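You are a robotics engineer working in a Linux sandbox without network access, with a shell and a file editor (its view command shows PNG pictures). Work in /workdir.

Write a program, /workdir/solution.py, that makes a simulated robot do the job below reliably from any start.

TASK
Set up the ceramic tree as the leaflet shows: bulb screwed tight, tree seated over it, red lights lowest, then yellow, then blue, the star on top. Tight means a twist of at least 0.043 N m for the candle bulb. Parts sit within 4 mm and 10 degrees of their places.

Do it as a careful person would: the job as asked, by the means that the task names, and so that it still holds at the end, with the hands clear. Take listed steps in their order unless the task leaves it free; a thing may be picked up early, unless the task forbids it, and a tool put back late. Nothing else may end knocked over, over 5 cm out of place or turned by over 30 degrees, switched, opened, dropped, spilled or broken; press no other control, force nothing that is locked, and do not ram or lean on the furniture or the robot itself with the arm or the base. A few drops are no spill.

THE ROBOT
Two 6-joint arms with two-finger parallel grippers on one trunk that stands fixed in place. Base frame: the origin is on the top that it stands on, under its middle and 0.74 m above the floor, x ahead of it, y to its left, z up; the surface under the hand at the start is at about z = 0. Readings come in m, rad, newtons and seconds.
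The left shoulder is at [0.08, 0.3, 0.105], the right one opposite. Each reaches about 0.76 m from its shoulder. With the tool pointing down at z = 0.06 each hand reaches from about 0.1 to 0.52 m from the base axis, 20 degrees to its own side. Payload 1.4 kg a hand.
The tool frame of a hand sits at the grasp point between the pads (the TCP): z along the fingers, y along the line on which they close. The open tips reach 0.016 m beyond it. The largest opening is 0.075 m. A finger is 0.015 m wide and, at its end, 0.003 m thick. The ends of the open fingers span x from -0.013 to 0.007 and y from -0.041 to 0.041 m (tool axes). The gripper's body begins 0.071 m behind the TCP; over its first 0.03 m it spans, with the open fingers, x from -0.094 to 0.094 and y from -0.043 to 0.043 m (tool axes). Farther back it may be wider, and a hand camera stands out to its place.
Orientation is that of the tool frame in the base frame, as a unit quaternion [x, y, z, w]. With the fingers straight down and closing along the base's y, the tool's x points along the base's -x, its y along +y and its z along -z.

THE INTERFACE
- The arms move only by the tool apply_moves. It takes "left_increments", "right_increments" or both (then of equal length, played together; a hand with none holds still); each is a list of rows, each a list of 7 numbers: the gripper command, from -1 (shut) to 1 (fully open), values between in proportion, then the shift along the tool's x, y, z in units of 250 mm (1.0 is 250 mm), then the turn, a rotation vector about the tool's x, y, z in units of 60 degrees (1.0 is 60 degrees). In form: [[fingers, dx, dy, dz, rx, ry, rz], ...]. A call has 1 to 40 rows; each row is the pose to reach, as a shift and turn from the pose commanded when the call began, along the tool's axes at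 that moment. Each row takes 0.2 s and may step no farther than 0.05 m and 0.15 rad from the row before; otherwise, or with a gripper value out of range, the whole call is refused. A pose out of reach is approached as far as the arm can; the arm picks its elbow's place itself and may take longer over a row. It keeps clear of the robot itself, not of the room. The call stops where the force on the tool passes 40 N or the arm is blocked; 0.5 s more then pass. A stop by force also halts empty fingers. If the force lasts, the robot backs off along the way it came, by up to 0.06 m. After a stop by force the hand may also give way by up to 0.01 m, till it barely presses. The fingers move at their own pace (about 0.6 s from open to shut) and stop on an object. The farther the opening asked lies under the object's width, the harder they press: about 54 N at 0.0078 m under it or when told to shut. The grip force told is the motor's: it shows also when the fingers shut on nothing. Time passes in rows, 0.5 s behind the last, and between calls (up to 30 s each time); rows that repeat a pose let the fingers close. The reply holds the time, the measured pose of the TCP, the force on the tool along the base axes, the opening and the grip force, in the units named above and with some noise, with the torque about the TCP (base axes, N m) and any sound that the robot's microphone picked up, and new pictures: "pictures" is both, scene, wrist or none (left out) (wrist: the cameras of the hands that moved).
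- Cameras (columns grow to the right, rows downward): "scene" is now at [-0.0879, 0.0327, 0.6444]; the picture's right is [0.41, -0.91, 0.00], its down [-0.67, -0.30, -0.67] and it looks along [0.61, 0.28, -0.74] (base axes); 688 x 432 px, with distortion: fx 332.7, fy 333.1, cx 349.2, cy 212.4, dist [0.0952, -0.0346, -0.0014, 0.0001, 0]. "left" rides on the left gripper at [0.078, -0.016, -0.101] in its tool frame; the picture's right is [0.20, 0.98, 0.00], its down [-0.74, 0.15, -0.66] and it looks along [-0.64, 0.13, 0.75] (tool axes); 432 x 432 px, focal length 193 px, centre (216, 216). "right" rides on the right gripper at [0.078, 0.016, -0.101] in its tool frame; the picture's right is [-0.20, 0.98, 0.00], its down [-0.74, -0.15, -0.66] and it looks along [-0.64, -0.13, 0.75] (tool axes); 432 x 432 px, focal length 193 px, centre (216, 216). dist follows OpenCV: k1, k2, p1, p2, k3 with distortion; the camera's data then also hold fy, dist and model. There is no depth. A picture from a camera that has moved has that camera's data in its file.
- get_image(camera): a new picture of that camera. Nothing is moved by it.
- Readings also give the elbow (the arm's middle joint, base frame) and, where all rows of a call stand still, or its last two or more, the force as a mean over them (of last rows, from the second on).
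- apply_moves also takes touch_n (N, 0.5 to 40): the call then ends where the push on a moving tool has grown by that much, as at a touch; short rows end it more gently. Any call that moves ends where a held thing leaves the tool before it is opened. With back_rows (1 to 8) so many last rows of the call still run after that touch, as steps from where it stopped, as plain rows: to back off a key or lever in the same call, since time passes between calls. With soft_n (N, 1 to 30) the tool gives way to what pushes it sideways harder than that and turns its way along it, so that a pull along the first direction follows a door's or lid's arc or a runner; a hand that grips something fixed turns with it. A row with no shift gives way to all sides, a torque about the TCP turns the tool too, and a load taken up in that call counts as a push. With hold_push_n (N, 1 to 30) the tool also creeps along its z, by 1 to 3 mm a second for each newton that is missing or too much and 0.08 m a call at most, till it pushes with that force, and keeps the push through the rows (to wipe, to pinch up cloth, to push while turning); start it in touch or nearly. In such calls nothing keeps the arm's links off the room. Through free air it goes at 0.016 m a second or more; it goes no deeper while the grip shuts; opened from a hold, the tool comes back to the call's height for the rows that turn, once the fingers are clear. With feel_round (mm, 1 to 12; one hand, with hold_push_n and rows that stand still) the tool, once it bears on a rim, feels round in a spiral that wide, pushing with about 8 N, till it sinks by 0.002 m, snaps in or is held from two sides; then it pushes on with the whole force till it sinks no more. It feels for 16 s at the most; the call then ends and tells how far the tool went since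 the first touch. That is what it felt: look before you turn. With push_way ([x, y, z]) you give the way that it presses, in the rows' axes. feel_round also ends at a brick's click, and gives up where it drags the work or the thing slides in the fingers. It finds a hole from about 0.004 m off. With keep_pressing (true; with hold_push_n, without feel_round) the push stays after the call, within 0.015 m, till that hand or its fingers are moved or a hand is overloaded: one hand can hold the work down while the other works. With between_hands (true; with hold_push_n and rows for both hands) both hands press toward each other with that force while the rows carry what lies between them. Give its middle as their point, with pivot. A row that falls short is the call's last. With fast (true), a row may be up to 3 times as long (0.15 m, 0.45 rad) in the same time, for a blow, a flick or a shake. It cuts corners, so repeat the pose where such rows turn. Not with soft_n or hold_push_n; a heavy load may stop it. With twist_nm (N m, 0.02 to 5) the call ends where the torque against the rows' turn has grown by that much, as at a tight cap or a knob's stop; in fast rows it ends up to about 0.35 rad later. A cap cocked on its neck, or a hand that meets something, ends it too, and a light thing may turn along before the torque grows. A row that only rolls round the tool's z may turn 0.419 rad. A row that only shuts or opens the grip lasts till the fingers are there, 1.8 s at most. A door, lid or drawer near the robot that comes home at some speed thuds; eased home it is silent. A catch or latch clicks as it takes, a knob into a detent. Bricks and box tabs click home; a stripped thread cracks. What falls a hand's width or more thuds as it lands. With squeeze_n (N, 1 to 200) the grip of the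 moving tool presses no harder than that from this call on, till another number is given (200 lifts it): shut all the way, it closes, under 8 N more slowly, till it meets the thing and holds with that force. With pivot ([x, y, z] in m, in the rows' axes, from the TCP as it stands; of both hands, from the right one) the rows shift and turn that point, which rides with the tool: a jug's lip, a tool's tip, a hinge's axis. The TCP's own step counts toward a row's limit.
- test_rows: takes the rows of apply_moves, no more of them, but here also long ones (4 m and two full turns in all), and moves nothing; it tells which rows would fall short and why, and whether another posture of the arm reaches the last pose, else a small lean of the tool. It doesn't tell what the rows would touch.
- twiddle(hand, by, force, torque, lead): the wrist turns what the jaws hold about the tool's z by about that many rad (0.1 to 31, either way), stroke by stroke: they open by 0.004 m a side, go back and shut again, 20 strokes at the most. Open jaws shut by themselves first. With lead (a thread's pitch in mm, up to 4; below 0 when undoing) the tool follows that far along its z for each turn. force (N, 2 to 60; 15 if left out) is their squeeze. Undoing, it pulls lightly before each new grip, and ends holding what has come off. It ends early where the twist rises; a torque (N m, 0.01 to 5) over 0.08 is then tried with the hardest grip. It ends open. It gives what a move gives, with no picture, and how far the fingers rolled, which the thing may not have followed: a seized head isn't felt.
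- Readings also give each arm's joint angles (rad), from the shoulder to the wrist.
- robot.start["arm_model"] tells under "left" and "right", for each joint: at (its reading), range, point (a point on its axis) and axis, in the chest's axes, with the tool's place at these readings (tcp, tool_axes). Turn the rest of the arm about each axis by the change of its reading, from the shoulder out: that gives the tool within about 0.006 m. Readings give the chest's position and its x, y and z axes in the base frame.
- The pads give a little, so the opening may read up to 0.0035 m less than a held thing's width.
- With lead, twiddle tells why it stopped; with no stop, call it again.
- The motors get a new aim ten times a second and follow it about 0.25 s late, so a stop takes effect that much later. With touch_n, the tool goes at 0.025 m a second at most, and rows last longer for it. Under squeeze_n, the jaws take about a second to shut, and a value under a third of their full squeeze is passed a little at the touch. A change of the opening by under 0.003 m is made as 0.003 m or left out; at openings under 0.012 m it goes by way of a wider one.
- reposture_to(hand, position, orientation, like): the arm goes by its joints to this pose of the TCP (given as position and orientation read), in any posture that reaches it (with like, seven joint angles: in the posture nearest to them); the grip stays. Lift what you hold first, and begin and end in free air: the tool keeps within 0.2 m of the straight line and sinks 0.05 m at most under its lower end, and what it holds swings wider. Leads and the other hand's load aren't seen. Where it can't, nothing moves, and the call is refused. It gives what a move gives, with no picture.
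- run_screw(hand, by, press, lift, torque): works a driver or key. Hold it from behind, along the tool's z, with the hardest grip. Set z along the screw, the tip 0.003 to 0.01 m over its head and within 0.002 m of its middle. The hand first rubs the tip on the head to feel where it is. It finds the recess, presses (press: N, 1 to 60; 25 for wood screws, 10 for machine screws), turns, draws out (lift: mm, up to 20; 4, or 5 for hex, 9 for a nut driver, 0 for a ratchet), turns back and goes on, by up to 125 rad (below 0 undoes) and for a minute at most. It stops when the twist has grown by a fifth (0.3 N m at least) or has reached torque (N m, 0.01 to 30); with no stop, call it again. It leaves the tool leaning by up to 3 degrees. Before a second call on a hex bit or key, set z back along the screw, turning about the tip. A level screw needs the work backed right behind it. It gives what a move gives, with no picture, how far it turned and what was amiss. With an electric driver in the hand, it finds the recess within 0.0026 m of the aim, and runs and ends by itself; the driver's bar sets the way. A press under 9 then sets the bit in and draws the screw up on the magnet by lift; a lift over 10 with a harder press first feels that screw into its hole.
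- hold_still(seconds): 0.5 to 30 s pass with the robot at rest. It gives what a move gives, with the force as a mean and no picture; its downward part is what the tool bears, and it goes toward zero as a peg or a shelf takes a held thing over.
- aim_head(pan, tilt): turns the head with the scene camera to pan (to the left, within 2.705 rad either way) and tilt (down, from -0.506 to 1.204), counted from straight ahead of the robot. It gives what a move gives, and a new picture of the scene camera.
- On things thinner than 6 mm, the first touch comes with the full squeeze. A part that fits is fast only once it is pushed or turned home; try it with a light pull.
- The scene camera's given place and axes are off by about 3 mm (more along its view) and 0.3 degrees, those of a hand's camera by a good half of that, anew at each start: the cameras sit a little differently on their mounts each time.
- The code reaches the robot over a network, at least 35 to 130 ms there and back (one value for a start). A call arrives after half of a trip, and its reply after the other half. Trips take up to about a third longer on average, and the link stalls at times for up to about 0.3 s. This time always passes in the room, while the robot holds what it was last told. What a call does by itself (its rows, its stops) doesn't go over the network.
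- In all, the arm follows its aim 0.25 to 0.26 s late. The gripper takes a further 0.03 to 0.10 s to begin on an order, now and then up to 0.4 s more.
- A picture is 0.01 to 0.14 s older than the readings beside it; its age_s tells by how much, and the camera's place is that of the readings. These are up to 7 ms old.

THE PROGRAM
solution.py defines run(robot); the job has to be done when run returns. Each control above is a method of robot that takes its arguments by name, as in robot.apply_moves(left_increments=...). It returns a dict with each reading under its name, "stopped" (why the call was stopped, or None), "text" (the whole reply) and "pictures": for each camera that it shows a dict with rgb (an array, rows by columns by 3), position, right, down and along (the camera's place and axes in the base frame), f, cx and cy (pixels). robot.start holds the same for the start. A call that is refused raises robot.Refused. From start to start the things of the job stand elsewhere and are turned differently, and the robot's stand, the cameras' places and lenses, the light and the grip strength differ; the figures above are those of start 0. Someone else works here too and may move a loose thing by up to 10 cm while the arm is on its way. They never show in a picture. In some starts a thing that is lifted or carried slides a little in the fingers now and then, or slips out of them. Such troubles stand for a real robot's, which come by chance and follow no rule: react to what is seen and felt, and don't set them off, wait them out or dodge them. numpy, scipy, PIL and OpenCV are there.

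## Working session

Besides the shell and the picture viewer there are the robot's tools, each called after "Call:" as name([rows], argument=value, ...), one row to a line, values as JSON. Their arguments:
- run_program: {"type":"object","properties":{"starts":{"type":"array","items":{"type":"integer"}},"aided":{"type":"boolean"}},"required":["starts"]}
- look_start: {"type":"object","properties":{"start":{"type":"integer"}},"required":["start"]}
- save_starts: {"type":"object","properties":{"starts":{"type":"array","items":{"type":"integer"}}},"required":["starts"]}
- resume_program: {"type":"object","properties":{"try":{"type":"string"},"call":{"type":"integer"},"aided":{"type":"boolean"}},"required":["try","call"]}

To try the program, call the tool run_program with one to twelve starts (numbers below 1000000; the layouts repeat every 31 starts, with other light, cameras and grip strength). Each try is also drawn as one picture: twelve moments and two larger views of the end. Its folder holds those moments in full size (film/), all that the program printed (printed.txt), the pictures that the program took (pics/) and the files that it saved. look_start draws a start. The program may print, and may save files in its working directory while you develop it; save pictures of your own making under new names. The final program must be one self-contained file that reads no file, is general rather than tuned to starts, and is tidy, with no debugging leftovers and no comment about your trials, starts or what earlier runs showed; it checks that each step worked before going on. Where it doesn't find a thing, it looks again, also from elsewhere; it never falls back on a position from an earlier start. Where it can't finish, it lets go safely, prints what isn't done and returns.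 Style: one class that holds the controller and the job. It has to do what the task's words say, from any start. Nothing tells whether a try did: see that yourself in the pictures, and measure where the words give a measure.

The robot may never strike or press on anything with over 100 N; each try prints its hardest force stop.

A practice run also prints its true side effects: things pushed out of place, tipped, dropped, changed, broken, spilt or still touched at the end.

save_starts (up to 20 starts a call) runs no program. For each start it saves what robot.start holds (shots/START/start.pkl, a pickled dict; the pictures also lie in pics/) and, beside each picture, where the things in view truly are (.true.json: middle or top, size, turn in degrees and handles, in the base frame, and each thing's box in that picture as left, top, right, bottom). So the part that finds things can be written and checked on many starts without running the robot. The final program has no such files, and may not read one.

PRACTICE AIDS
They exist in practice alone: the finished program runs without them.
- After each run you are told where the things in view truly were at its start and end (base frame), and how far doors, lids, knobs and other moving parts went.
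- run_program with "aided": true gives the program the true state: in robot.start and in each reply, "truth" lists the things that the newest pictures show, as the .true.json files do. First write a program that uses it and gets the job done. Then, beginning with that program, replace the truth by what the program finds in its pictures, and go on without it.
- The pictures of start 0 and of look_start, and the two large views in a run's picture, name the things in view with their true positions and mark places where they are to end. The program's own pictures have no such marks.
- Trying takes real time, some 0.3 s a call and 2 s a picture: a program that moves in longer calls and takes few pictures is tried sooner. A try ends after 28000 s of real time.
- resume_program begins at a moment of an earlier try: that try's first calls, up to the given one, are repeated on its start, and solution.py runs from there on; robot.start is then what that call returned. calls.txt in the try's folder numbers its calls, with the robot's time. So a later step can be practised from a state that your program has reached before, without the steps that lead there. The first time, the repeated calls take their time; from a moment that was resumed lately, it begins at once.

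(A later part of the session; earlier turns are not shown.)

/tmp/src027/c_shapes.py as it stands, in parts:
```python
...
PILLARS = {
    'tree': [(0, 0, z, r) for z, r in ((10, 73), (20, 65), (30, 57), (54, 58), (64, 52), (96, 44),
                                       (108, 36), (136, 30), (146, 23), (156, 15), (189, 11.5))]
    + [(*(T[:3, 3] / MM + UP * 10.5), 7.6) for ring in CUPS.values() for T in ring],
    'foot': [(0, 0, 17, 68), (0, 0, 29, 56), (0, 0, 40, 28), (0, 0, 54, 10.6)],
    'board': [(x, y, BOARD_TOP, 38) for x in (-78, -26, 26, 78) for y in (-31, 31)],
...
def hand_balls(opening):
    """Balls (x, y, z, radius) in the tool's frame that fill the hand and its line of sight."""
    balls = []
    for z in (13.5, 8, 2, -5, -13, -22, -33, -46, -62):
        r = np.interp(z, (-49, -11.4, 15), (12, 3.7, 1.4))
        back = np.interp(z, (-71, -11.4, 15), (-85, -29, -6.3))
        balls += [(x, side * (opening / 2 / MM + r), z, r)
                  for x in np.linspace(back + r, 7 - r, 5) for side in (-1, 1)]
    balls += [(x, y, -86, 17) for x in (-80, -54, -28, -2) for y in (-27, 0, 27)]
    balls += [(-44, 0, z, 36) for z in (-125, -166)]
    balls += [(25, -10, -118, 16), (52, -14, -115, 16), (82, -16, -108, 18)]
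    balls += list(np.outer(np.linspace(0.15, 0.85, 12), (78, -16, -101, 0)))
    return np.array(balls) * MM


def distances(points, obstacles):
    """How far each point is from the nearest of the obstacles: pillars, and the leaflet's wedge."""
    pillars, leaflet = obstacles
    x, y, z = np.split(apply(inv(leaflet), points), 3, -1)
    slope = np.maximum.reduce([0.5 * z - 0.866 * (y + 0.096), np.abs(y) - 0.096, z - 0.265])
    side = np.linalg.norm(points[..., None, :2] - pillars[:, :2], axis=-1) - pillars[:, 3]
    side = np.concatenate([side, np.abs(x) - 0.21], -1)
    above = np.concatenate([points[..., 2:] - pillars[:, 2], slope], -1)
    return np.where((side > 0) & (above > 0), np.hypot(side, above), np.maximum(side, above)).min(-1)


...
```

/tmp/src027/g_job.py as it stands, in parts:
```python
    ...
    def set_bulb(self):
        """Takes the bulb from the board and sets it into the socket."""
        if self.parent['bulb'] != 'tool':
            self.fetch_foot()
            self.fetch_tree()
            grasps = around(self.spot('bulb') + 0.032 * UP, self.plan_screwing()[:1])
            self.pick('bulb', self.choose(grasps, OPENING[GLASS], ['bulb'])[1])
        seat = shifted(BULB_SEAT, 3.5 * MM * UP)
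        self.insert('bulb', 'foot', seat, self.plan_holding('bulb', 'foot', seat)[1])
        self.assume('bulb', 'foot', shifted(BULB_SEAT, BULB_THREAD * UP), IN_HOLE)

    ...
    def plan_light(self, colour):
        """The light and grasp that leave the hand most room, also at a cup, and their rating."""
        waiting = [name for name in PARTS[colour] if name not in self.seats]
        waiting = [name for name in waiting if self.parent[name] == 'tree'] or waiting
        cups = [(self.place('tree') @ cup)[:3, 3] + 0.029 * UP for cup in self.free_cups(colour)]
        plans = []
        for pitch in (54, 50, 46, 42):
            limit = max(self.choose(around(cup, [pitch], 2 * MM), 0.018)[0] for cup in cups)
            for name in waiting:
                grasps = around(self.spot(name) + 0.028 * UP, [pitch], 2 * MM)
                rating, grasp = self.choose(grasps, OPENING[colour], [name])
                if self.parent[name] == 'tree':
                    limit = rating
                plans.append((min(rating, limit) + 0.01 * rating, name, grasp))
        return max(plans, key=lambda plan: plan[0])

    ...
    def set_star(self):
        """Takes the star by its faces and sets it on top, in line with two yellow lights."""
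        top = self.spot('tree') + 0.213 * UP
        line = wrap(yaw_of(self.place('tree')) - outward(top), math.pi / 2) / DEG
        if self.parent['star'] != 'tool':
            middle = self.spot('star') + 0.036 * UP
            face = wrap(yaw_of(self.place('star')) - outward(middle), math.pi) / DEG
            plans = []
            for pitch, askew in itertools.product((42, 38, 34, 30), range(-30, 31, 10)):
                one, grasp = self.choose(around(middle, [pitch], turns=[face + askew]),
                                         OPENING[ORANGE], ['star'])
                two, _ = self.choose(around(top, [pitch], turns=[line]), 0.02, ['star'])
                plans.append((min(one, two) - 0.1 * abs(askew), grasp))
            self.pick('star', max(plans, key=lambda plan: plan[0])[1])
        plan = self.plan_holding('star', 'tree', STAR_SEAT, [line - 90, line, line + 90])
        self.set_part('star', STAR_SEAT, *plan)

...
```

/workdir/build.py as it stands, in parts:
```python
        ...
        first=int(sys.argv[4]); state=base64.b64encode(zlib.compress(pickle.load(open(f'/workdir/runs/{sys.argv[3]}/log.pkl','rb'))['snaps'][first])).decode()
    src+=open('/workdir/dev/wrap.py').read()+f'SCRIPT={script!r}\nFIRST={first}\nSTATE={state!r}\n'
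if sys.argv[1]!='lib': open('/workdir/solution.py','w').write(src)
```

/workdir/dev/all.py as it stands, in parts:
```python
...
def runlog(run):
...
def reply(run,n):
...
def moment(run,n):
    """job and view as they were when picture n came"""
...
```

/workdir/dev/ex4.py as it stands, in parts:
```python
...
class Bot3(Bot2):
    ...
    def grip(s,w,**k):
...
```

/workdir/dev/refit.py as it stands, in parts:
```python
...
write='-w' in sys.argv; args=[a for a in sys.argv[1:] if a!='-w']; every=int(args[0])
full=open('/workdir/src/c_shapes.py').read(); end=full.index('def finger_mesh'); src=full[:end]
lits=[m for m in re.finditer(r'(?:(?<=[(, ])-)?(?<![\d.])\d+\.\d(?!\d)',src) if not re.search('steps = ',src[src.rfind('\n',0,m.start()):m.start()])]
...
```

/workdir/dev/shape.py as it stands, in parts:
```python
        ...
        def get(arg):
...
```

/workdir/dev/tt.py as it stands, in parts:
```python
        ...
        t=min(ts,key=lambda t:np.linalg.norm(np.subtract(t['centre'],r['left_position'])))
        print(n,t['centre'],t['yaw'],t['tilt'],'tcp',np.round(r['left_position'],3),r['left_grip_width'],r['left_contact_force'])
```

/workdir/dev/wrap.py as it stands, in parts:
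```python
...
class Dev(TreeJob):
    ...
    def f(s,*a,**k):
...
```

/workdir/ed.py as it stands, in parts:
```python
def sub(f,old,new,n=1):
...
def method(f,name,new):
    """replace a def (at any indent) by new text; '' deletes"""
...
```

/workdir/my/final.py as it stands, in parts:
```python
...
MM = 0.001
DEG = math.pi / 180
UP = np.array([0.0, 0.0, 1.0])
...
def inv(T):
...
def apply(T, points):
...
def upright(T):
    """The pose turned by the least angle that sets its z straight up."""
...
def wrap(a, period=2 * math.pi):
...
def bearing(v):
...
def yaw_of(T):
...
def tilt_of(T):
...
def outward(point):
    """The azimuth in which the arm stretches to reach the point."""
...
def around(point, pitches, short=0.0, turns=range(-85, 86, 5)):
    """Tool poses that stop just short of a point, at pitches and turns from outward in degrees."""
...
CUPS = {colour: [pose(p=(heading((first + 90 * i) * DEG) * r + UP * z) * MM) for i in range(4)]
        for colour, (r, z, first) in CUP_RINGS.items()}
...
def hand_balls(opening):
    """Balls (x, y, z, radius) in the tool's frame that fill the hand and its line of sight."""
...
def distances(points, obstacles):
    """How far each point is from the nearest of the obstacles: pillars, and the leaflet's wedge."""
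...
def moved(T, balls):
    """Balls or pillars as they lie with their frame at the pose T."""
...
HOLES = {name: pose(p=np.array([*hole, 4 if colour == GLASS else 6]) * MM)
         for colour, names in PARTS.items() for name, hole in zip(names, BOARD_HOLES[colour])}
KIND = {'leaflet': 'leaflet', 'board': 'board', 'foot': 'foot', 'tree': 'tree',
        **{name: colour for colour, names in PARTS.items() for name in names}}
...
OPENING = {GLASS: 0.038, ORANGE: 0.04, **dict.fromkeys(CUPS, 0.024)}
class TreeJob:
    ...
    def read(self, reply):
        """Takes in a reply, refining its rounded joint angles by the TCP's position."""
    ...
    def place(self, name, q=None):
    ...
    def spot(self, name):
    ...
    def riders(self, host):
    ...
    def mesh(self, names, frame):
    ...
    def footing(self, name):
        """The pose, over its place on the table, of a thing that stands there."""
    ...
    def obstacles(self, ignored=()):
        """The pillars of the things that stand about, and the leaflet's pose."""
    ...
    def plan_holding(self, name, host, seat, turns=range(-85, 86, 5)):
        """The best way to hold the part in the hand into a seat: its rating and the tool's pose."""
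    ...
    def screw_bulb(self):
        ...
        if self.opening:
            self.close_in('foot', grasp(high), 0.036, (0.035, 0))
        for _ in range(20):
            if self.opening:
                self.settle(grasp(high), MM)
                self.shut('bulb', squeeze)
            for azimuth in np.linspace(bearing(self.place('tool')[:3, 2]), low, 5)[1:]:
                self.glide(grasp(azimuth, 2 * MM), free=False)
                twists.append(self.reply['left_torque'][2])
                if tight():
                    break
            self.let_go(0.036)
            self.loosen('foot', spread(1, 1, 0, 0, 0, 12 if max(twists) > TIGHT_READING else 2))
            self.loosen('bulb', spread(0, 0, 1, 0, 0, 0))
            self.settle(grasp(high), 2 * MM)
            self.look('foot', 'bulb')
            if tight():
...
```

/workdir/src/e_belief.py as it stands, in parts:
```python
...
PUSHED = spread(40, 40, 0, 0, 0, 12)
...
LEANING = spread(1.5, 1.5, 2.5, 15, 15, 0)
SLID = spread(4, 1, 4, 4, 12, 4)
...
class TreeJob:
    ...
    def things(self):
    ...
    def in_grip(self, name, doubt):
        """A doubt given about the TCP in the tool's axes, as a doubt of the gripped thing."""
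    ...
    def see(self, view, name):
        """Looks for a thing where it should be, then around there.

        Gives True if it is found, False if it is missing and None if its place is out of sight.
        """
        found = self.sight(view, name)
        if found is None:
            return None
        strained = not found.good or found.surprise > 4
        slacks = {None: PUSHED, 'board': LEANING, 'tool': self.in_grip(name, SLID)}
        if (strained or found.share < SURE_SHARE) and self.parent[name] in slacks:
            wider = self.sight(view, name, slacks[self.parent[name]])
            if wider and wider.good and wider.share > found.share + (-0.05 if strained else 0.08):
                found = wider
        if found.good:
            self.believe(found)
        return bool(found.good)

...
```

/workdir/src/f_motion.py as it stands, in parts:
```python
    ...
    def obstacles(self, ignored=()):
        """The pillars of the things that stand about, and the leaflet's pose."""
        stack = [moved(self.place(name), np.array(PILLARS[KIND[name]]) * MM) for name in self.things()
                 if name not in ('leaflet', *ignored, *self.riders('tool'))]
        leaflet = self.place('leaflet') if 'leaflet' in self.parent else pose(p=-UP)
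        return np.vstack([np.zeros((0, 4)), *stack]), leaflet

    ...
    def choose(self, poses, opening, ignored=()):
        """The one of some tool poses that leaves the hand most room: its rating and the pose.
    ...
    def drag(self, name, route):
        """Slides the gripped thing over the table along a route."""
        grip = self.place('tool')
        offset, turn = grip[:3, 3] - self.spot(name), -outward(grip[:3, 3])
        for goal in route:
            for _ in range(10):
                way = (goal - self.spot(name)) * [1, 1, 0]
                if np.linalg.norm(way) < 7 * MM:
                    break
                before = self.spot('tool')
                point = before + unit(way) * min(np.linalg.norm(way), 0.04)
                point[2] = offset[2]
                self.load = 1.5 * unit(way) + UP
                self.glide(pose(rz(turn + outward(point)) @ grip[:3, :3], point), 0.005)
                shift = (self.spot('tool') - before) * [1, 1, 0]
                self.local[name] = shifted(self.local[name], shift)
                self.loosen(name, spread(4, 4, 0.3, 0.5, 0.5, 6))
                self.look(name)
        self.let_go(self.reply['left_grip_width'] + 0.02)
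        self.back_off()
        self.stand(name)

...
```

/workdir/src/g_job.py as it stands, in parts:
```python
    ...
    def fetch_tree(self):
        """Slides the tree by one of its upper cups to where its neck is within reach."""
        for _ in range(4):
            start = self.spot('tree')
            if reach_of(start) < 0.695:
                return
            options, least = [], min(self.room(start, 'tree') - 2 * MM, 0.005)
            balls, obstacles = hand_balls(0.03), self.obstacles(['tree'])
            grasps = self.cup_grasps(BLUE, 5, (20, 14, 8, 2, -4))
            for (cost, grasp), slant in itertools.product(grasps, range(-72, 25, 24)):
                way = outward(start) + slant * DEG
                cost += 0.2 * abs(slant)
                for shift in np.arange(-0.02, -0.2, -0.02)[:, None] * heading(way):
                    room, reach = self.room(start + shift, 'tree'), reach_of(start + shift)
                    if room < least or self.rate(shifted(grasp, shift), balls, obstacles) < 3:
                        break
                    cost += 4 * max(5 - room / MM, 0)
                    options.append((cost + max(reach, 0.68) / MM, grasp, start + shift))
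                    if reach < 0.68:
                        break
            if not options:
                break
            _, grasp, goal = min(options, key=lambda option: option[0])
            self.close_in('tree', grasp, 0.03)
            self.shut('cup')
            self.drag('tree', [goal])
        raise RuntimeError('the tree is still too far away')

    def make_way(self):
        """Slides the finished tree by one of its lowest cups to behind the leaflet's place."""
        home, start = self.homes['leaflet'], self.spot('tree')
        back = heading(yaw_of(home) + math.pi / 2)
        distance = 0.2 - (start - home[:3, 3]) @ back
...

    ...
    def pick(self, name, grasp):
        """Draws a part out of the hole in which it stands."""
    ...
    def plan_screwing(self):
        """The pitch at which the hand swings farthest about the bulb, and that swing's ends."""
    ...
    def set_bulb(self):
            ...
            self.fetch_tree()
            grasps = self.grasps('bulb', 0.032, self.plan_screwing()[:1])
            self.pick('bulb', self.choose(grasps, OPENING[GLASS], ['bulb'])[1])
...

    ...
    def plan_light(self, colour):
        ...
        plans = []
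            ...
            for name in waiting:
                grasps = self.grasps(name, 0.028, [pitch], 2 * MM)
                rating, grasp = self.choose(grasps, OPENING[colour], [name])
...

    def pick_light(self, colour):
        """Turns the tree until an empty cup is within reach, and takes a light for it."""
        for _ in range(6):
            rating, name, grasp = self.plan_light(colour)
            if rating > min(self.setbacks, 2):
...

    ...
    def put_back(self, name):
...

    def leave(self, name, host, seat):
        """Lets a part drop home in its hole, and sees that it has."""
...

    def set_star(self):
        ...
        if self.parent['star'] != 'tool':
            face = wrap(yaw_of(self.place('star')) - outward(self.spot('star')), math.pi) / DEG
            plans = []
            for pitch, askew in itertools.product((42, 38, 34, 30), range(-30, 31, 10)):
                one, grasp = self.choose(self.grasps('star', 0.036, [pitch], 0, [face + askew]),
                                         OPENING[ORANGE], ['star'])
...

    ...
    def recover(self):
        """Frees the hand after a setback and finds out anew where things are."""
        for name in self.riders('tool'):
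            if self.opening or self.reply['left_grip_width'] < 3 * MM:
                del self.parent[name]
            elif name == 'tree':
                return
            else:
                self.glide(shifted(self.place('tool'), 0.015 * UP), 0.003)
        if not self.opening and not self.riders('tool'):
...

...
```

View /workdir/my/m.jpg

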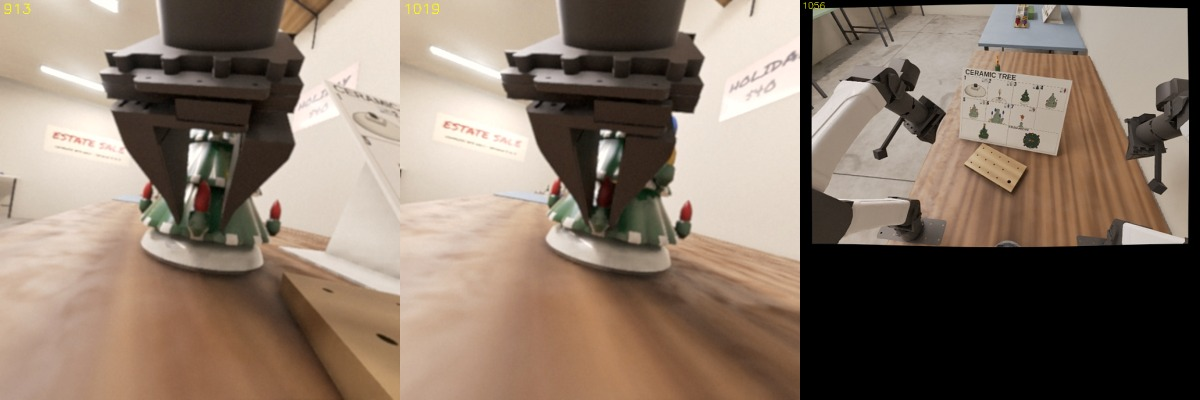

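```bash
cd /workdir; cat > /tmp/e6.py <<'E'
from ed import *
G='g_job.py'
sub('f_motion.py',"point[2] = offset[2]\n","point[2] = height\n")
sub('f_motion.py',"""        offset, turn = grip[:3, 3] - self.spot(name), -outward(grip[:3, 3])
""","""        height = grip[2, 3] - self.spot(name)[2] + self.footing(name)[2, 3]
        turn = -outward(grip[:3, 3])
""")
method(G,'grasps','')
sub(G,"self.grasps('bulb', 0.032, self.plan_screwing()[:1])","around(self.spot('bulb') + 0.032 * UP, self.plan_screwing()[:1])")
sub(G,"self.grasps(name, 0.028, [pitch], 2 * MM)","around(self.spot(name) + 0.028 * UP, [pitch], 2 * MM)")
sub(G,'''            face = wrap(yaw_of(self.place('star')) - outward(self.spot('star')), math.pi) / DEG
''','''            middle = self.spot('star') + 0.036 * UP
            face = wrap(yaw_of(self.place('star')) - outward(middle), math.pi) / DEG
''')
sub(G,"self.grasps('star', 0.036, [pitch], 0, [face + askew]),","around(middle, [pitch], turns=[face + askew]),")
sub(G,'''    def leave(self, name, host, seat):''','''    def straighten(self, name):
        """Takes out a light that leans in the board and sets it back upright."""
        T = self.place(name)
        grasps = around(T[:3, 3] + 0.028 * UP, range(42, 75, 4), 2 * MM)
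        self.pick(name, self.choose(T @ inv(upright(T)) @ grasps, OPENING[KIND[name]], [name])[1])
        self.put_back(name)

    def leave(self, name, host, seat):''')
sub(G,'''            for name in self.riders('tool'):
                self.put_back(name)

''','''            for name in self.riders('tool'):
                self.put_back(name)
        for name in [] if self.riders('tool') else self.riders('board'):
            if KIND[name] in CUPS and tilt_of(self.local[name]) > 9 * DEG:
                self.straighten(name)

''')
sub(G,'''        for _ in range(6):
            rating, name, grasp''','''        for _ in range(4):
            rating, name, grasp''')
sub('dev/wrap.py','make_way','make_way straighten')
E
PYTHONPATH=/workdir python3 /tmp/e6.py; . dev/fn.sh; trc 031_start81 52 66 | grep -v sight; echo; trc 027_start214 563 570| grep -v sight; echo; trc 031_start112 194 197
cat > /tmp/s1.py <<'E'
exec(open('/workdir/dev/all.py').read())
for run,n,p in (('031_start50',483,'yellow light 1'),('031_start50',491,'yellow light 2'),('031_start50',615,'yellow light 2'),('031_start112',501,'yellow light 2'),('031_start112',603,'yellow light 2')):
    j,v=moment(run,n); T=j.place(p); L=T@inv(upright(T))
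    r,g=j.choose(L@around(T[:3, 3] + 0.028 * UP, range(42, 75, 4), 2 * MM),0.024,[p]); u=inv(L)@g
    print(run,p,'tilt %d'%(tilt_of(T)/DEG),'r %.1f'%r,'turn %d pitch %d roll %d rel %d'%((bearing(g[:3,2])-outward(g[:3,3]))/DEG,-math.asin(g[2,2])/DEG,math.asin(g[2,1])/DEG,-math.asin(u[2,2])/DEG),'back %.1f'%j.choose(around(u[:3,3],[-math.asin(u[2,2])/DEG]),0.018,[p])[0])
E
python3 /tmp/s1.py
```

```text
53 move 12 by [-10.2 17.8 44.6] err [-0.6 -0.2 1.7] 
54 saw foot sh 0.77 n 360 sur 1.2 [ 0.3 -0.5 0.6 0.4 -0.1 3.9] at [504.4 151.7 0. ] err [ 5.3 -2.3 0. ] 2 0.1 0
54 > fetch_tree t=115
54 > close_in tree t=115
54 > travel tree t=115
55 move 10 by [156. -90.9 31.4] err [-0.7 -3.2 -4.5] 
56 saw tree sh 0.64 n 741 sur 1.9 SLACK [ 1.4 0.3 0.2 0.1 -0.1 23.2] at [770.4 18.7 -0.1] err [ 6.3 -5.3 -0.5] 0 0.1 0
57 move 2 by [ 13.8 -16.7 0.9] err [-0.1 1.1 -1.5] 
58 saw tree sh 0.63 n 807 sur 0.4 [-0.2 0.1 0.5 -0. -0.1 -0. ] at [770.2 18.8 -0.1] err [ 6.1 -5.2 -0.5] 0 0.1 0
59 move 2 by [ 12.2 -14.8 3.6] err [-0.3 0.9 -2.6] 
60 saw tree sh 0.59 n 756 sur 0.4 [-0. -0.1 0.4 -0.1 -0. -0. ] at [770.3 18.9 -0.1] err [ 6.2 -5.1 -0.5] 0 0.1 0
61 move 2 by [ 10.5 -14.6 2.6] err [0.7 0.6 0. ] 
62 saw tree sh 0.58 n 732 sur 0.7 [-0.4 0.5 0.2 -0.1 -0. 0.2] at [770.2 19.1 -0.1] err [ 6.1 -4.9 -0.5] 0 0.1 0
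63 move 2 by [ 9.6 -15.6 5.1] err [0.3 0.5 0.7] 
64 saw tree sh 0.57 n 717 sur 0.8 [-0.3 -0.1 0.7 -0.2 -0.1 0.1] at [770.1 19.1 -0.1] err [ 6. -4.9 -0.5] 0 0.1 0
64 SETBACK close_in a pose is out of reach
64 > recover t=128
65 move 12 by [-18.8 7.9 44.8] err [-1.6 -0.1 5.7] 
66 > survey t=132
66 > travel t=132

563 saw tree sh 0.58 n 1062 sur 0.7 [ 0.5 -0.6 -0.1 -0. 0. 0.1] at [484.1 111.7 27.9] err
563 saw yellow light 2 sh 0.92 n 49 sur 1.3 [ 1.5 -2.4 2. 2.6 -0. 0.3] at [528.1 152.6 84.9] err
563 > set_light 5 t=1019
563 > turn_tree t=1019
563 > close_in tree t=1019
563 > travel tree t=1019
564 move 30 by [-59.7 -33. 133.4] err [ 1.2 -1.2 -4.5] 
565 saw tree sh 0.64 n 146 sur 1.3 SLACK [ 0.6 1.5 -0. -0.1 -0.2 13.5] at [482.8 110.4 27.9] err
566 move 2 by [ 3.7 -7. -4.3] err [ 1. -0.6 -0.7] 
567 move 2 by [ 3.3 -6.8 0.2] err [ 0.4 -1.6 -1.5] 
568 move 2 by [ 6.4 -6.7 -22.3] err [ 0.8 -0.9 -0.1] 
569 move 2 by [ 6. -5.3 -21.3] err [-0.4 0.9 -0.8] 
569 SETBACK close_in a pose is out of reach
569 > recover t=1034
570 move 9 by [-11.5 -7.5 31.8] err [ 0.8 -0.8 0.1] 

194 move 18 by [165. -52.1 149.3] err [ 1.8 3.3 -0.3] 
195 sight left tree BAD sh 0.02 n 102 sur 0.4 [ 0.3 0.8 0.2 0. -0. 0.1]
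195 sight left tree BAD sh 0.06 n 220 sur 1.3 slack [49.4 14.5 0.7 -0. -0. 2.4]
196 move 3 by [-18.7 4.9 -25.5] err [-1.7 -2. 3.2] 
196 SETBACK travel the tree has moved
196 > recover t=447
197 move 12 by [-19.1 6.1 45. ] err [-0.3 -0.7 1.9] 
031_start50 yellow light 1 tilt 15 r 3.5 turn -14 pitch 77 roll 11 rel 74 back 6.1
031_start50 yellow light 2 tilt 36 r 0.5 turn -81 pitch 82 roll 0 rel 45 back 5.5
031_start50 yellow light 2 tilt 27 r 1.3 turn 2 pitch 74 roll 15 rel 65 back 5.9
031_start112 yellow light 2 tilt 23 r 2.7 turn 5 pitch 88 roll 1 rel 66 back 3.6
031_start112 yellow light 2 tilt 26 r 3.1 turn 55 pitch 43 roll 2 rel 70 back 6.4
```

```bash
cd /workdir; . dev/fn.sh; trc 027_start214 570 580| grep "saw tree"; python3 - <<'E'
exec(open('/workdir/dev/all.py').read())
L=runlog('031_start112')['log']; last=None
for n,(c,k,r) in enumerate(L[:215],1):
    for x in r.get('truth') or []:
        if x['name']=='glazed tree' and x['centre']!=last: last=x['centre']; print(n,last,x['yaw'],end='; ')
E
echo; sed -i 's/around(T\[:3, 3\] + 0.028 \* UP, range(42, 75, 4), 2 \* MM)/around(T[:3, 3] + 0.029 * UP, range(46, 71, 4), 2 * MM)/' src/g_job.py /tmp/s1.py; python3 /tmp/s1.py; for s in 50 81 112; do grep "> set_light 5\|make_way" runs/031_start$s/trace.txt | head -4 | cut -d' ' -f1,3 | tr '\n' ' '; echo; done
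```

```text
571 saw tree sh 0.82 n 214 sur 3.8 [ 26.1 26.8 -0.3 -0.1 -0.2 -13.3] at [485.3 112.1 28. ] err
573 saw tree sh 0.78 n 423 sur 0.5 [-0.3 -0.1 -0.7 0. -0.1 -0.1] at [485.3 111.7 28. ] err
574 saw tree sh 0.68 n 403 sur 1.0 [-2.4 0. -1. -0. -0. -0.1] at [485.4 111.5 28. ] err
576 saw tree sh 0.56 n 193 sur 0.7 [-0.4 -0. -0.6 -0.1 0. -0.1] at [485.5 111.4 28. ] err
1 [0.764, 0.024, 0.094] 177.0; 62 [0.765, 0.024, 0.094] 177.0; 66 [0.732, 0.037, 0.094] 180.0; 68 [0.695, 0.049, 0.094] -179.0; 70 [0.688, 0.051, 0.094] -179.0; 194 [0.681, 0.115, 0.094] -180.0; 
031_start50 yellow light 1 tilt 15 r 4.5 turn -33 pitch 76 roll 10 rel 70 back 7.0
031_start50 yellow light 2 tilt 36 r 0.7 turn -104 pitch 81 roll -3 rel 46 back 6.5
031_start50 yellow light 2 tilt 27 r 2.2 turn 2 pitch 74 roll 15 rel 65 back 6.9
031_start112 yellow light 2 tilt 23 r 3.1 turn 10 pitch 86 roll 3 rel 66 back 4.6
031_start112 yellow light 2 tilt 26 r 2.7 turn 7 pitch 73 roll 16 rel 70 back 7.4
439 set_light 471 set_light 485 set_light 493 set_light 
493 set_light 529 set_light 561 set_light 569 set_light 
451 set_light 459 set_light 495 set_light 503 set_light 
```

```bash
cd /workdir; ./build.py dev
```

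```text
(no output)
```

Call:
run_program(starts=[50,112,19], aided=true)

```text
start 50: the program ran to its end; ended at 1791 s after 963 calls; force stops 0; side effects: none; picture: runs/032_start50/film.png
truly, at the start (base frame, m): tree foot middle [0.592, 0.029, 0.027], turned -178.0 degrees; glazed tree middle [0.764, 0.024, 0.094], turned 177.0 degrees; peg light middle [0.313, 0.165, 0.022], turned -130.0 degrees; peg light middle [0.329, 0.111, 0.022], turned -129.0 degrees; peg light middle [0.346, 0.056, 0.022], turned -133.0 degrees; peg light middle [0.256, 0.059, 0.022], turned -114.0 degrees; peg light middle [0.38, 0.125, 0.025], turned -127.0 degrees; peg light middle [0.289, 0.128, 0.026], turned -126.0 degrees; peg light middle [0.31, 0.075, 0.022], turned -130.0 degrees; peg light middle [0.327, 0.021, 0.022], turned -138.0 degrees; peg light middle [0.348, 0.146, 0.022], turned -130.0 degrees; peg light middle [0.365, 0.091, 0.022], turned -130.0 degrees; peg light middle [0.272, 0.093, 0.024], turned -129.0 degrees; peg light middle [0.291, 0.04, 0.022], turned -129.0 degrees; tree star middle [0.302, -0.016, 0.035], turned -125.0 degrees; candle bulb middle [0.243, 0.015, 0.029], turned -128.0 degrees
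truly, at the end (base frame, m): tree foot middle [0.682, 0.113, 0.027], turned 76.0 degrees; glazed tree middle [0.683, 0.113, 0.122], turned 76.0 degrees; peg light middle [0.625, 0.128, 0.101], turned 139.0 degrees; peg light middle [0.644, 0.09, 0.144], turned -153.0 degrees; tree star middle [0.682, 0.113, 0.234], turned -10.0 degrees; peg light board middle [0.301, 0.076, 0.008], turned -117.0 degrees; tree leaflet middle [0.495, 0.028, 0.133], turned -98.0 degrees
458 close_in Setback: the yellow light 2 stands otherwise than expected.
466 close_in Setback: the yellow light 2 stands otherwise than expected.
532 close_in Setback: the yellow light 1 stands otherwise than expected.
The tree is set up.

calls 963 pics 303 cpu 114

start 112: the program ran to its end; ended at 2148 s after 1207 calls; force stops 0; side effects: none; picture: runs/032_start112/film.png
truly, at the start (base frame, m): tree foot middle [0.592, 0.029, 0.027], turned -178.0 degrees; glazed tree middle [0.764, 0.024, 0.094], turned 177.0 degrees; peg light middle [0.313, 0.165, 0.022], turned -130.0 degrees; peg light middle [0.329, 0.111, 0.022], turned -129.0 degrees; peg light middle [0.346, 0.056, 0.022], turned -133.0 degrees; peg light middle [0.256, 0.059, 0.022], turned -114.0 degrees; peg light middle [0.38, 0.125, 0.025], turned -127.0 degrees; peg light middle [0.289, 0.128, 0.026], turned -126.0 degrees; peg light middle [0.31, 0.075, 0.022], turned -130.0 degrees; peg light middle [0.327, 0.021, 0.022], turned -138.0 degrees; peg light middle [0.348, 0.146, 0.022], turned -130.0 degrees; peg light middle [0.365, 0.091, 0.022], turned -130.0 degrees; peg light middle [0.272, 0.093, 0.024], turned -129.0 degrees; peg light middle [0.291, 0.04, 0.022], turned -129.0 degrees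; tree star middle [0.302, -0.016, 0.035], turned -125.0 degrees; candle bulb middle [0.243, 0.015, 0.029], turned -128.0 degrees
truly, at the end (base frame, m): tree foot middle [0.501, 0.133, 0.027], turned -178.0 degrees; glazed tree middle [0.501, 0.133, 0.122], turned -179.0 degrees; peg light middle [0.449, 0.079, 0.056], turned -71.0 degrees; peg light middle [0.448, 0.185, 0.056], turned -114.0 degrees; peg light middle [0.502, 0.073, 0.102], turned 162.0 degrees; peg light middle [0.5, 0.193, 0.101], turned -158.0 degrees; peg light middle [0.442, 0.132, 0.101], turned -169.0 degrees; peg light middle [0.532, 0.165, 0.144], turned 124.0 degrees; peg light middle [0.47, 0.165, 0.144], turned -147.0 degrees; peg light middle [0.533, 0.102, 0.144], turned 142.0 degrees; peg light middle [0.47, 0.101, 0.144], turned -115.0 degrees; tree star middle [0.286, 0.035, 0.021], turned 33.0 degrees; tree leaflet middle [0.409, -0.191, 0.133], turned -101.0 degrees; peg light board middle [0.306, 0.072, 0.008], turned -117.0 degrees
465 close_in Setback: the yellow light 1 stands otherwise than expected.
492 insert Setback: the arm stopped: stopped in row 5 (left hand): the arm was blocked (hand on something outside); the commanded pose is now the measured one.
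511 insert Setback: the arm stopped: stopped in row 5 (left hand): the arm was blocked (hand on something outside); the commanded pose is now the measured one.
573 close_in Setback: the yellow light 2 stands otherwise than expected.
903 close_in Setback: the star stands otherwise than expected.
919 close_in Setback: the star stands otherwise than expected.
1012 insert Setback: the star does not go in.
1094 insert Setback: the star does not go in.
1104 insert Setback: the arm stopped: stopped in row 6 (left hand): the arm was blocked (hand on something outside); the commanded pose is now the measured one.
1197 insert Setback: the star does not go in.
1201 insert Not done: star, last look, leaflet.
492 TEXT ['stopped in row 5 (left hand): the arm was blocked (hand on something outside); the commanded pose is now the measured one']
511 TEXT ['stopped in row 5 (left hand): the arm was blocked (hand on something outside); the commanded pose is now the measured one']
1104 TEXT ['stopped in row 6 (left hand): the arm was blocked (hand on something outside); the commanded pose is now the measured one']
1201 TEXT ['stopped in row 6 (left hand): the arm was blocked (hand on something outside); the commanded pose is now the measured one']
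1203 TEXT ['stopped in row 5 (left hand): the arm was blocked (hand on something outside); the commanded pose is now the measured one']
calls 1207 pics 346 cpu 113

start 19: the program ran to its end; ended at 179 s after 82 calls; force stops 0; side effects: none; picture: runs/032_start19/film.png
truly, at the start (base frame, m): tree foot middle [0.592, 0.029, 0.027], turned -178.0 degrees; glazed tree middle [0.764, 0.024, 0.094], turned 177.0 degrees; peg light middle [0.313, 0.165, 0.022], turned -130.0 degrees; peg light middle [0.329, 0.111, 0.022], turned -129.0 degrees; peg light middle [0.346, 0.056, 0.022], turned -133.0 degrees; peg light middle [0.256, 0.059, 0.022], turned -114.0 degrees; peg light middle [0.38, 0.125, 0.025], turned -127.0 degrees; peg light middle [0.289, 0.128, 0.026], turned -126.0 degrees; peg light middle [0.31, 0.075, 0.022], turned -130.0 degrees; peg light middle [0.327, 0.021, 0.022], turned -138.0 degrees; peg light middle [0.348, 0.146, 0.022], turned -130.0 degrees; peg light middle [0.365, 0.091, 0.022], turned -130.0 degrees; peg light middle [0.272, 0.093, 0.024], turned -129.0 degrees; peg light middle [0.291, 0.04, 0.022], turned -129.0 degrees; tree star middle [0.302, -0.016, 0.035], turned -125.0 degrees; candle bulb middle [0.243, 0.015, 0.029], turned -128.0 degrees
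truly, at the end (base frame, m): tree foot middle [0.499, 0.117, 0.027], turned -180.0 degrees; glazed tree middle [0.823, -0.043, 0.094], turned 177.0 degrees; peg light middle [0.312, 0.166, 0.022], turned -131.0 degrees; peg light middle [0.327, 0.111, 0.022], turned -129.0 degrees; peg light middle [0.344, 0.056, 0.022], turned -134.0 degrees; peg light middle [0.254, 0.06, 0.022], turned -115.0 degrees; peg light middle [0.378, 0.126, 0.025], turned -128.0 degrees; peg light middle [0.287, 0.129, 0.026], turned -127.0 degrees; peg light middle [0.308, 0.076, 0.022], turned -130.0 degrees; peg light middle [0.324, 0.022, 0.022], turned -139.0 degrees; peg light middle [0.347, 0.146, 0.022], turned -130.0 degrees; peg light middle [0.363, 0.091, 0.022], turned -130.0 degrees; peg light middle [0.274, 0.095, 0.022], turned -130.0 degrees; peg light middle [0.289, 0.041, 0.022], turned -130.0 degrees; tree star middle [0.298, -0.015, 0.035], turned -125.0 degrees; candle bulb middle [0.241, 0.016, 0.029], turned -128.0 degrees
56 travel Setback: the tree has moved.
61 fetch_tree Setback: the tree is still too far away.
66 fetch_tree Setback: the tree is still too far away.
71 fetch_tree Setback: the tree is still too far away.
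76 fetch_tree Setback: the tree is still too far away.
81 fetch_tree Setback: the tree is still too far away.
Not done: bulb, tree, red light 1, red light 2, red light 3, red light 4, yellow light 1, yellow light 2, yellow light 3, yellow light 4, blue light 1, blue light 2, blue light 3, blue light 4, star, last look, leaflet.

calls 82 pics 38 cpu 27
```

```bash
cd /workdir; . dev/fn.sh; trc 032_start112 484 494 | cut -c1-135; tilts 032_start112 440 905 | cut -c1-130 | grep star | head; trc 032_start112 900 945 | grep "star" | cut -c1-135; python3 dev/ov.py 032_start112 4 330 486 490 903 935
```

```text
484 move 20 by [ 9.3 -1.2 -22. ] err [-0.2 1.3 -2.8] 
485 move 5 by [ -1.2 1.6 -12.8] err [-0.7 0.7 -3.1] 
486 saw board sh 0.69 n 489 sur 1.0 [-1.1 -0.8 -0.3 -0.1 0.1 -0. ] at [310.7 70. 0.1] err [ 4.7 -2. 0.1] 1 0.1 0
486 saw yellow light 1 sh 0.82 n 43 sur 1.1 [-1.6 -0.4 1.5 0.8 -3.2 -0.5] at [386.3 123.9 33.1] err [ 4.2 -1. 0.6] 11 0.7 2
487 move 5 by [ -0.5 1.7 -14.4] err [ -1.2 1.5 -11.3] 
488 move 5 by [ -1.2 1.3 -11.3] err [ -1.6 1.3 -10.6] 
489 move 5 by [ -1.6 1.2 -10.6] err [-2. 1.2 -9.7] 
490 move 4 by [-2. 1.2 -9.7] err [-1.8 1.2 -9.5] 
491 move 4 by [-1.8 1.1 -9.5] err [-1.6 0.9 -9.4] 
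492 TEXT ['stopped in row 5 (left hand): the arm was blocked (hand on something outside); the commanded pose is now the measured one']
492 SETBACK insert the arm stopped: stopped in row 5 (left hand): the arm was blocked (hand on something outside); the commanded pose i
492 > recover t=946
493 move 8 by [ 0.1 0.1 15. ] err [-0.6 0.4 5.6] 
494 move 12 by [-18.9 5.7 44.9] err [-2.1 -0.6 5.7] 
900 > set_star t=1629
900 > pick star t=1629
900 > close_in star t=1629
903 saw star sh 0.56 n 125 sur 3.5 SLACK [ 6.3 2.2 -6.2 5.1 33.3 2.6] at [304.1 -17.4 3.4] err [ -3. -15.6 -6.9] 11 31.7 0
903 SETBACK close_in the star stands otherwise than expected
908 > set_star t=1649
908 > pick star t=1649
908 > close_in star t=1649
911 saw star sh 0.54 n 51 sur 3.7 [ 6. 0.4 -3.5 -2.1 9.4 1.6] at [304.5 -16.4 0.2] err [ -3. -17.5 -11.9] 14 37.7 0
913 saw star sh 0.47 n 71 sur 2.8 [-4.2 0.4 -0.3 -0.7 2.4 0.5] at [304.9 -15.8 1. ] err [ -2.6 -17.2 -11.3] 14 38.5 0
919 sight left star BAD sh 0.25 n 64 sur 2.1 [-0.8 0.4 0.1 -0.7 3.3 0.4]
919 saw star sh 0.60 n 80 sur 1.6 SLACK [ -3. 1.1 -1.4 -10.9 -2.7 -0.3] at [306.6 -15. 1.2] err [ 4.6 -17.5 -10.3] 14 35.7 0
919 SETBACK close_in the star stands otherwise than expected
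924 > set_star t=1680
924 > pick star t=1680
924 > close_in star t=1680
927 saw star sh 0.50 n 42 sur 2.9 [ 2.1 0.5 0.1 -1.6 15. 0.1] at [306.6 -15. 1. ] err [ 3.9 -20.3 -12.9] 13 43.3 0
930 saw star sh 0.47 n 58 sur 2.4 [ 1.4 0.8 -0.6 0. -2.9 0.2] at [307. -14.3 0.4] err [ 4.5 -19.2 -13.1] 13 42.1 0
933 saw star sh 0.61 n 68 sur 1.8 [-4.1 -0.3 -1.4 -0.4 2. 0.4] at [307.2 -13.2 0.9] err [ 4.7 -18.4 -12.8] 14 42.7 0
933 > shut star 45 t=1695
935 saw star sh 0.79 n 35 sur 3.6 SLACK [ 0.5 -4.3 4.6 -1.4 -28.5 -3. ] at [304.7 -16.1 4.3] err [ 4.4 -9.6 -3. ] 0 17.2 0
938 saw star sh 0.76 n 82 sur 2.0 [-2.7 0.5 0.8 1.2 2.6 0.3] at [304. -16.5 58.6] err [ 4.1 -10.6 -1.9] 0 18.3 1
938 > insert star tree t=1705
```

View /workdir/my/m.jpg

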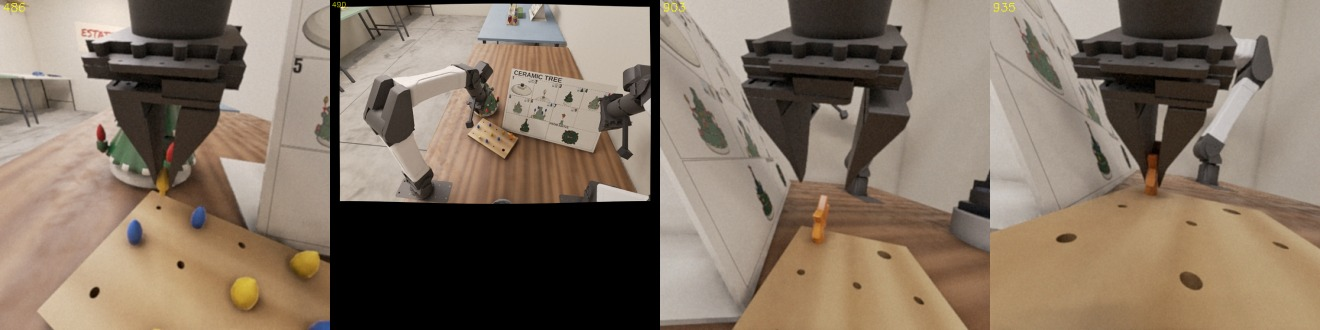

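```bash
cd /workdir; cat > /tmp/s2.py <<'E'
exec(open('/workdir/dev/all.py').read())
np.set_printoptions(precision=3,suppress=True)
run='032_start112'
j,v=moment(run,486); r=reply(run,491); T=j.place('tool',r['q']); B=hand_balls(0.012); b=moved(T,B)
d=distances(b[:,:3],j.obstacles())-b[:,3]; i=np.argsort(d)[:4]
print('pitch',-math.asin(T[2,2])/DEG,'az',bearing(T[:3,2])/DEG,r['q'],r['left_contact_force'],r['left_torque']); print(np.c_[B[i]*1000,d[i]*1000,b[i,:3]]); print(j.spot('tree'))
print(j.plan_holding('yellow light 1','board',HOLES['yellow light 1'])[0])
for n in range(485,492): r=reply(run,n); print(n,r['q'],r['goal']-r['q'],r['left_contact_force'],r['left_torque'])
E
python3 /tmp/s2.py
```

```text
pitch 69.12436227657669 az -16.076252556755787 [0.497 0.209 1.866 0.695 1.648 0.297] [-11.7, 1.2, 14.1] [-0.19, -1.95, 0.22]
[[-64.544  18.    -62.     12.     13.39    0.427   0.137   0.138]
 [-26.45  -10.053 -13.      4.053  15.793   0.403   0.112   0.079]
 [-32.92  -12.04  -22.      6.04   17.298   0.405   0.11    0.09 ]
 [-80.      0.    -86.     17.     17.575   0.429   0.118   0.166]]
[0.499 0.137 0.028]
4.19893750594248
485 [0.497 0.209 1.844 0.727 1.642 0.298] [-0.001  0.006  0.003 -0.001 -0.     0.001] [0.0, -0.4, 0.7] [-0.06, 0.04, 0.03]Traceback (most recent call last):
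  File "/tmp/s2.py", line 8, in <module>
    for n in range(485,492): r=reply(run,n); print(n,r['q'],r['goal']-r['q'],r['left_contact_force'],r['left_torque'])
                                                            ~^^^^^^^^
KeyError: 'goal'
```

```bash
cd /workdir; cat > /tmp/s2.py <<'E'
exec(open('/workdir/dev/all.py').read())
np.set_printoptions(precision=1,suppress=True)
run='032_start112'
for m,ns in ((486,range(487,492)),(505,range(506,511))):
  j,v=moment(run,m)
  for n in ns:
    r=reply(run,n); T=j.place('tool',r['q']); F=np.array(r['left_contact_force']); M=np.array(r['left_torque'])
    P=apply(j.place('tree'),j.mesh(['tree']+j.riders('tree'),'tree').points); e=np.linalg.norm(np.cross(P-T[:3,3],F)-M,axis=1)/np.linalg.norm(F)
    k=np.flatnonzero(e<max(0.01,e.min()+0.004)); k=k[np.argmax(P[k]@F)]
    print(n,F,M,'tool',apply(inv(T),P[k])*1000,'tree',apply(inv(j.place('tree')),P[k])*1000,'e %.1f'%(e[k]*1000))
Q=apply(inv(T),P)*1000; print(Q[(Q[:,0]>-100)&(Q[:,2]<-35)&(abs(Q[:,1])<45)][::4])
E
python3 /tmp/s2.py; python3 - <<'E'
import cv2
a=cv2.imread('/workdir/runs/028_start19/pics/000_scene.png'); b=cv2.imread('/workdir/shots/50/pics/000_scene.png'); print(b.shape)
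import glob
fs=sorted(glob.glob('/workdir/runs/032_start112/film/*')); print([f.split('/')[-1] for f in fs])
E
python3 dev/ov.py 032_start112 1 688 497
```

```text
487 [-2.1 -0.4  6. ] [-0.1 -0.8  0.1] tool [-119.    18.1  -63.4] tree [ 15.9  20.6 131.9] e 35.3
488 [-4.5  0.5  7.4] [-0.1 -1.   0.1] tool [-115.    14.1  -57.5] tree [ 16.7  25.  125. ] e 11.2
489 [-8.5  0.7  8.3] [-0.2 -1.2  0.1] tool [-86.9   9.4 -50.5] tree [ 38.5  35.7 107.9] e 11.7
490 [-10.3   2.3  10.6] [-0.2 -1.6  0.2] tool [-86.9  13.5 -51. ] tree [ 39.6  31.8 107.9] e 7.4
491 [-11.7   1.2  14.1] [-0.2 -1.9  0.2] tool [-87.1   9.3 -51.3] tree [ 38.5  35.7 107.9] e 12.4
506 [-3.6  1.8  7.6] [-0.2 -0.8  0. ] tool [-89.1  -9.5 -50.4] tree [ 37.4  31.8 109.5] e 12.6
507 [-5.2  1.7 10.5] [-0.2 -1.1  0.1] tool [-89.5  -9.8 -50.9] tree [ 37.4  31.8 109.5] e 4.7
508 [-7.1  1.5 12. ] [-0.2 -1.3  0.1] tool [-89.5  -9.8 -51.2] tree [ 37.4  31.8 109.5] e 8.7
509 [-8.9  2.1 14.6] [-0.3 -1.8  0.1] tool [-89.8  -9.6 -51.7] tree [ 37.4  31.8 109.5] e 8.6
510 [-12.6   5.2  14.1] [-0.3 -1.9  0.1] tool [-87.6  -8.3 -51.3] tree [ 39.6  31.8 107.9] e 11.4
[[-97.4  11.1 -35.1]
 [-85.3 -13.8 -35.1]
 [-86.  -19.  -41.2]
 [-97.4 -13.  -37. ]
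 [-86.9  -5.4 -41. ]
 [-89.5 -19.  -50.5]
 [-97.7  -6.2 -47.5]
 [-89.  -12.2 -52.5]
 [-96.4 -17.7 -49.6]
 [-97.1  -8.  -49.4]
 [-90.4 -12.3 -51.9]
 [-95.8 -16.3 -49.8]
 [-96.3  -9.3 -49.7]
 [-91.3 -12.4 -50.3]
 [-94.8 -15.  -48.9]
 [-95.1 -10.4 -48.9]
 [-87.9 -12.3 -42.2]
 [-91.8 -15.1 -40.6]
 [-92.2 -10.1 -40.6]
 [-90.6 -12.5 -41.1]
 [-90.6 -12.5 -41.1]
 [-90.6 -12.5 -41.1]]
(432, 688, 3)
['00_0s.png', '01_82s.png', '02_217s.png', '03_533s.png', '04_672s.png', '05_952s.png', '06_1091s.png', '07_1280s.png', '08_1575s.png', '09_1831s.png', '10_1966s.png', '11_2148s.png']
```

```bash
cd /workdir; cat > /tmp/e7.py <<'E'
from ed import *
sub('c_shapes.py','''    balls += [(x, y, -86, 17)''','''    balls += [(-77, side * (opening / 2 / MM + 10), -56, 10) for side in (-1, 1)]
    balls += [(x, y, -86, 17)''')
sub('c_shapes.py','''    return np.where((side > 0) & (above > 0), np.hypot(side, above), np.maximum(side, above)).min(-1)''',
'''    outside = (side > 0) & (above > 0)
    return np.where(outside, np.hypot(side, above), np.maximum(side, above)).min(-1)''')
sub('e_belief.py','''        slacks = {None: PUSHED, 'board': LEANING, 'tool': self.in_grip(name, SLID)}
''','''        slacks = {None: PUSHED, 'tool': self.in_grip(name, SLID)}
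        if KIND[name] in CUPS:
            slacks['board'] = LEANING
''')
sub('f_motion.py','''        stack = [moved(self.place(name), np.array(PILLARS[KIND[name]]) * MM) for name in self.things()
                 if name not in ('leaflet', *ignored, *self.riders('tool'))]
''','''        ignored = ['leaflet', *ignored, *self.riders('tool')]
        stack = [moved(self.place(name), np.array(PILLARS[KIND[name]]) * MM)
                 for name in self.things() if name not in ignored]
''')
E
cat dev/mk.sh; ALL=1 python3 dev/mock.py 0 5 13 | grep -v "set up" | cut -c1-260; PYTHONPATH=/workdir python3 /tmp/e7.py;  ALL=1 python3 dev/mock.py 0 5 13 | grep -v "set up"| cut -c1-260
```

```text
(python3 dev/mock.py 0 1 2 3 4 5 6 7 8 9 10 11 12 13 14 > /tmp/m1 & sleep 2; python3 dev/mock.py 15 16 17 18 20 21 22 23 24 25 57 27 28 29 30 >/tmp/m2; wait) 2>&1 | tail -5; cat /tmp/m1 /tmp/m2 | grep -v "is set up" | uniq | sed 's/ \+/ /g' | cut -c1-200
0 foot(az0,p48,e1.22) r0.575>0.489 cup(az11,p19,e0.91) r0.747>0.667 screw58:119 screw58:119 tree(az0,p19,e1.03) r4/42 r2/46 r1/42  T-71 r1/42 y4/46 y4/46 y2/42  T-71 y2/46 b3/50 b2/42 b2/42  T72 b2/46 star0,38 [ 0.43 -0.01] 390 221 27s
5 foot(az0,p48,e1.35) r0.556>0.476 cup(az12,p13,e0.92) r0.756>0.676 screw58:119 screw58:119 tree(az0,p19,e0.94) r4/42 r2/42 r1/42  T-72 r1/42 y4/46 y4/46 y2/54  T-71 y2/54 b3/50 b2/46 b2/46  T72 b2/42 star0,42 [0.5  0.11] 388 219 25s
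13 foot(az0,p48,e1.19) r0.578>0.472 cup(az-11,p7,e0.85) r0.785>0.750 cup(az-12,p19,e0.85) r0.750>0.670 screw58:119 screw58:119 tree(az0,p19,e1.00) r4/42 r3/46 r1/42  T-72 r1/42 y4/46 y4/46 y2/46  T-71 y2/42 b3/50 b2/42 b2/42  T72 b2/42 star0,42 [0.5  0.13] 406
0 foot(az0,p48,e1.22) r0.575>0.489 cup(az11,p19,e0.91) r0.747>0.667 screw58:119 screw58:119 tree(az0,p19,e1.03) r4/42 r2/46 r1/42  T-71 r1/42 y4/46 y4/46 y2/42  T-71 y2/46 b3/50 b2/42 b2/42  T72 b2/46 star0,38 [ 0.43 -0.01] 390 221 28s
5 foot(az0,p48,e1.35) r0.556>0.476 cup(az12,p13,e0.92) r0.756>0.676 screw58:119 screw58:119 tree(az0,p19,e0.94) r4/42 r2/42 r1/42  T-72 r1/42 y4/46 y4/46 y2/54  T-71 y2/54 b3/50 b2/46 b2/46  T72 b2/42 star0,42 [0.5  0.11] 388 219 25s
13 foot(az0,p48,e1.19) r0.578>0.472 cup(az-11,p7,e0.85) r0.785>0.750 cup(az-12,p19,e0.85) r0.750>0.670 screw58:119 screw58:119 tree(az0,p19,e1.00) r4/42 r3/46 r1/42  T-72 r1/42 y4/46 y4/46 y2/46  T-71 y2/42 b3/50 b2/42 b2/42  T72 b2/42 star0,42 [0.5  0.13] 406
```

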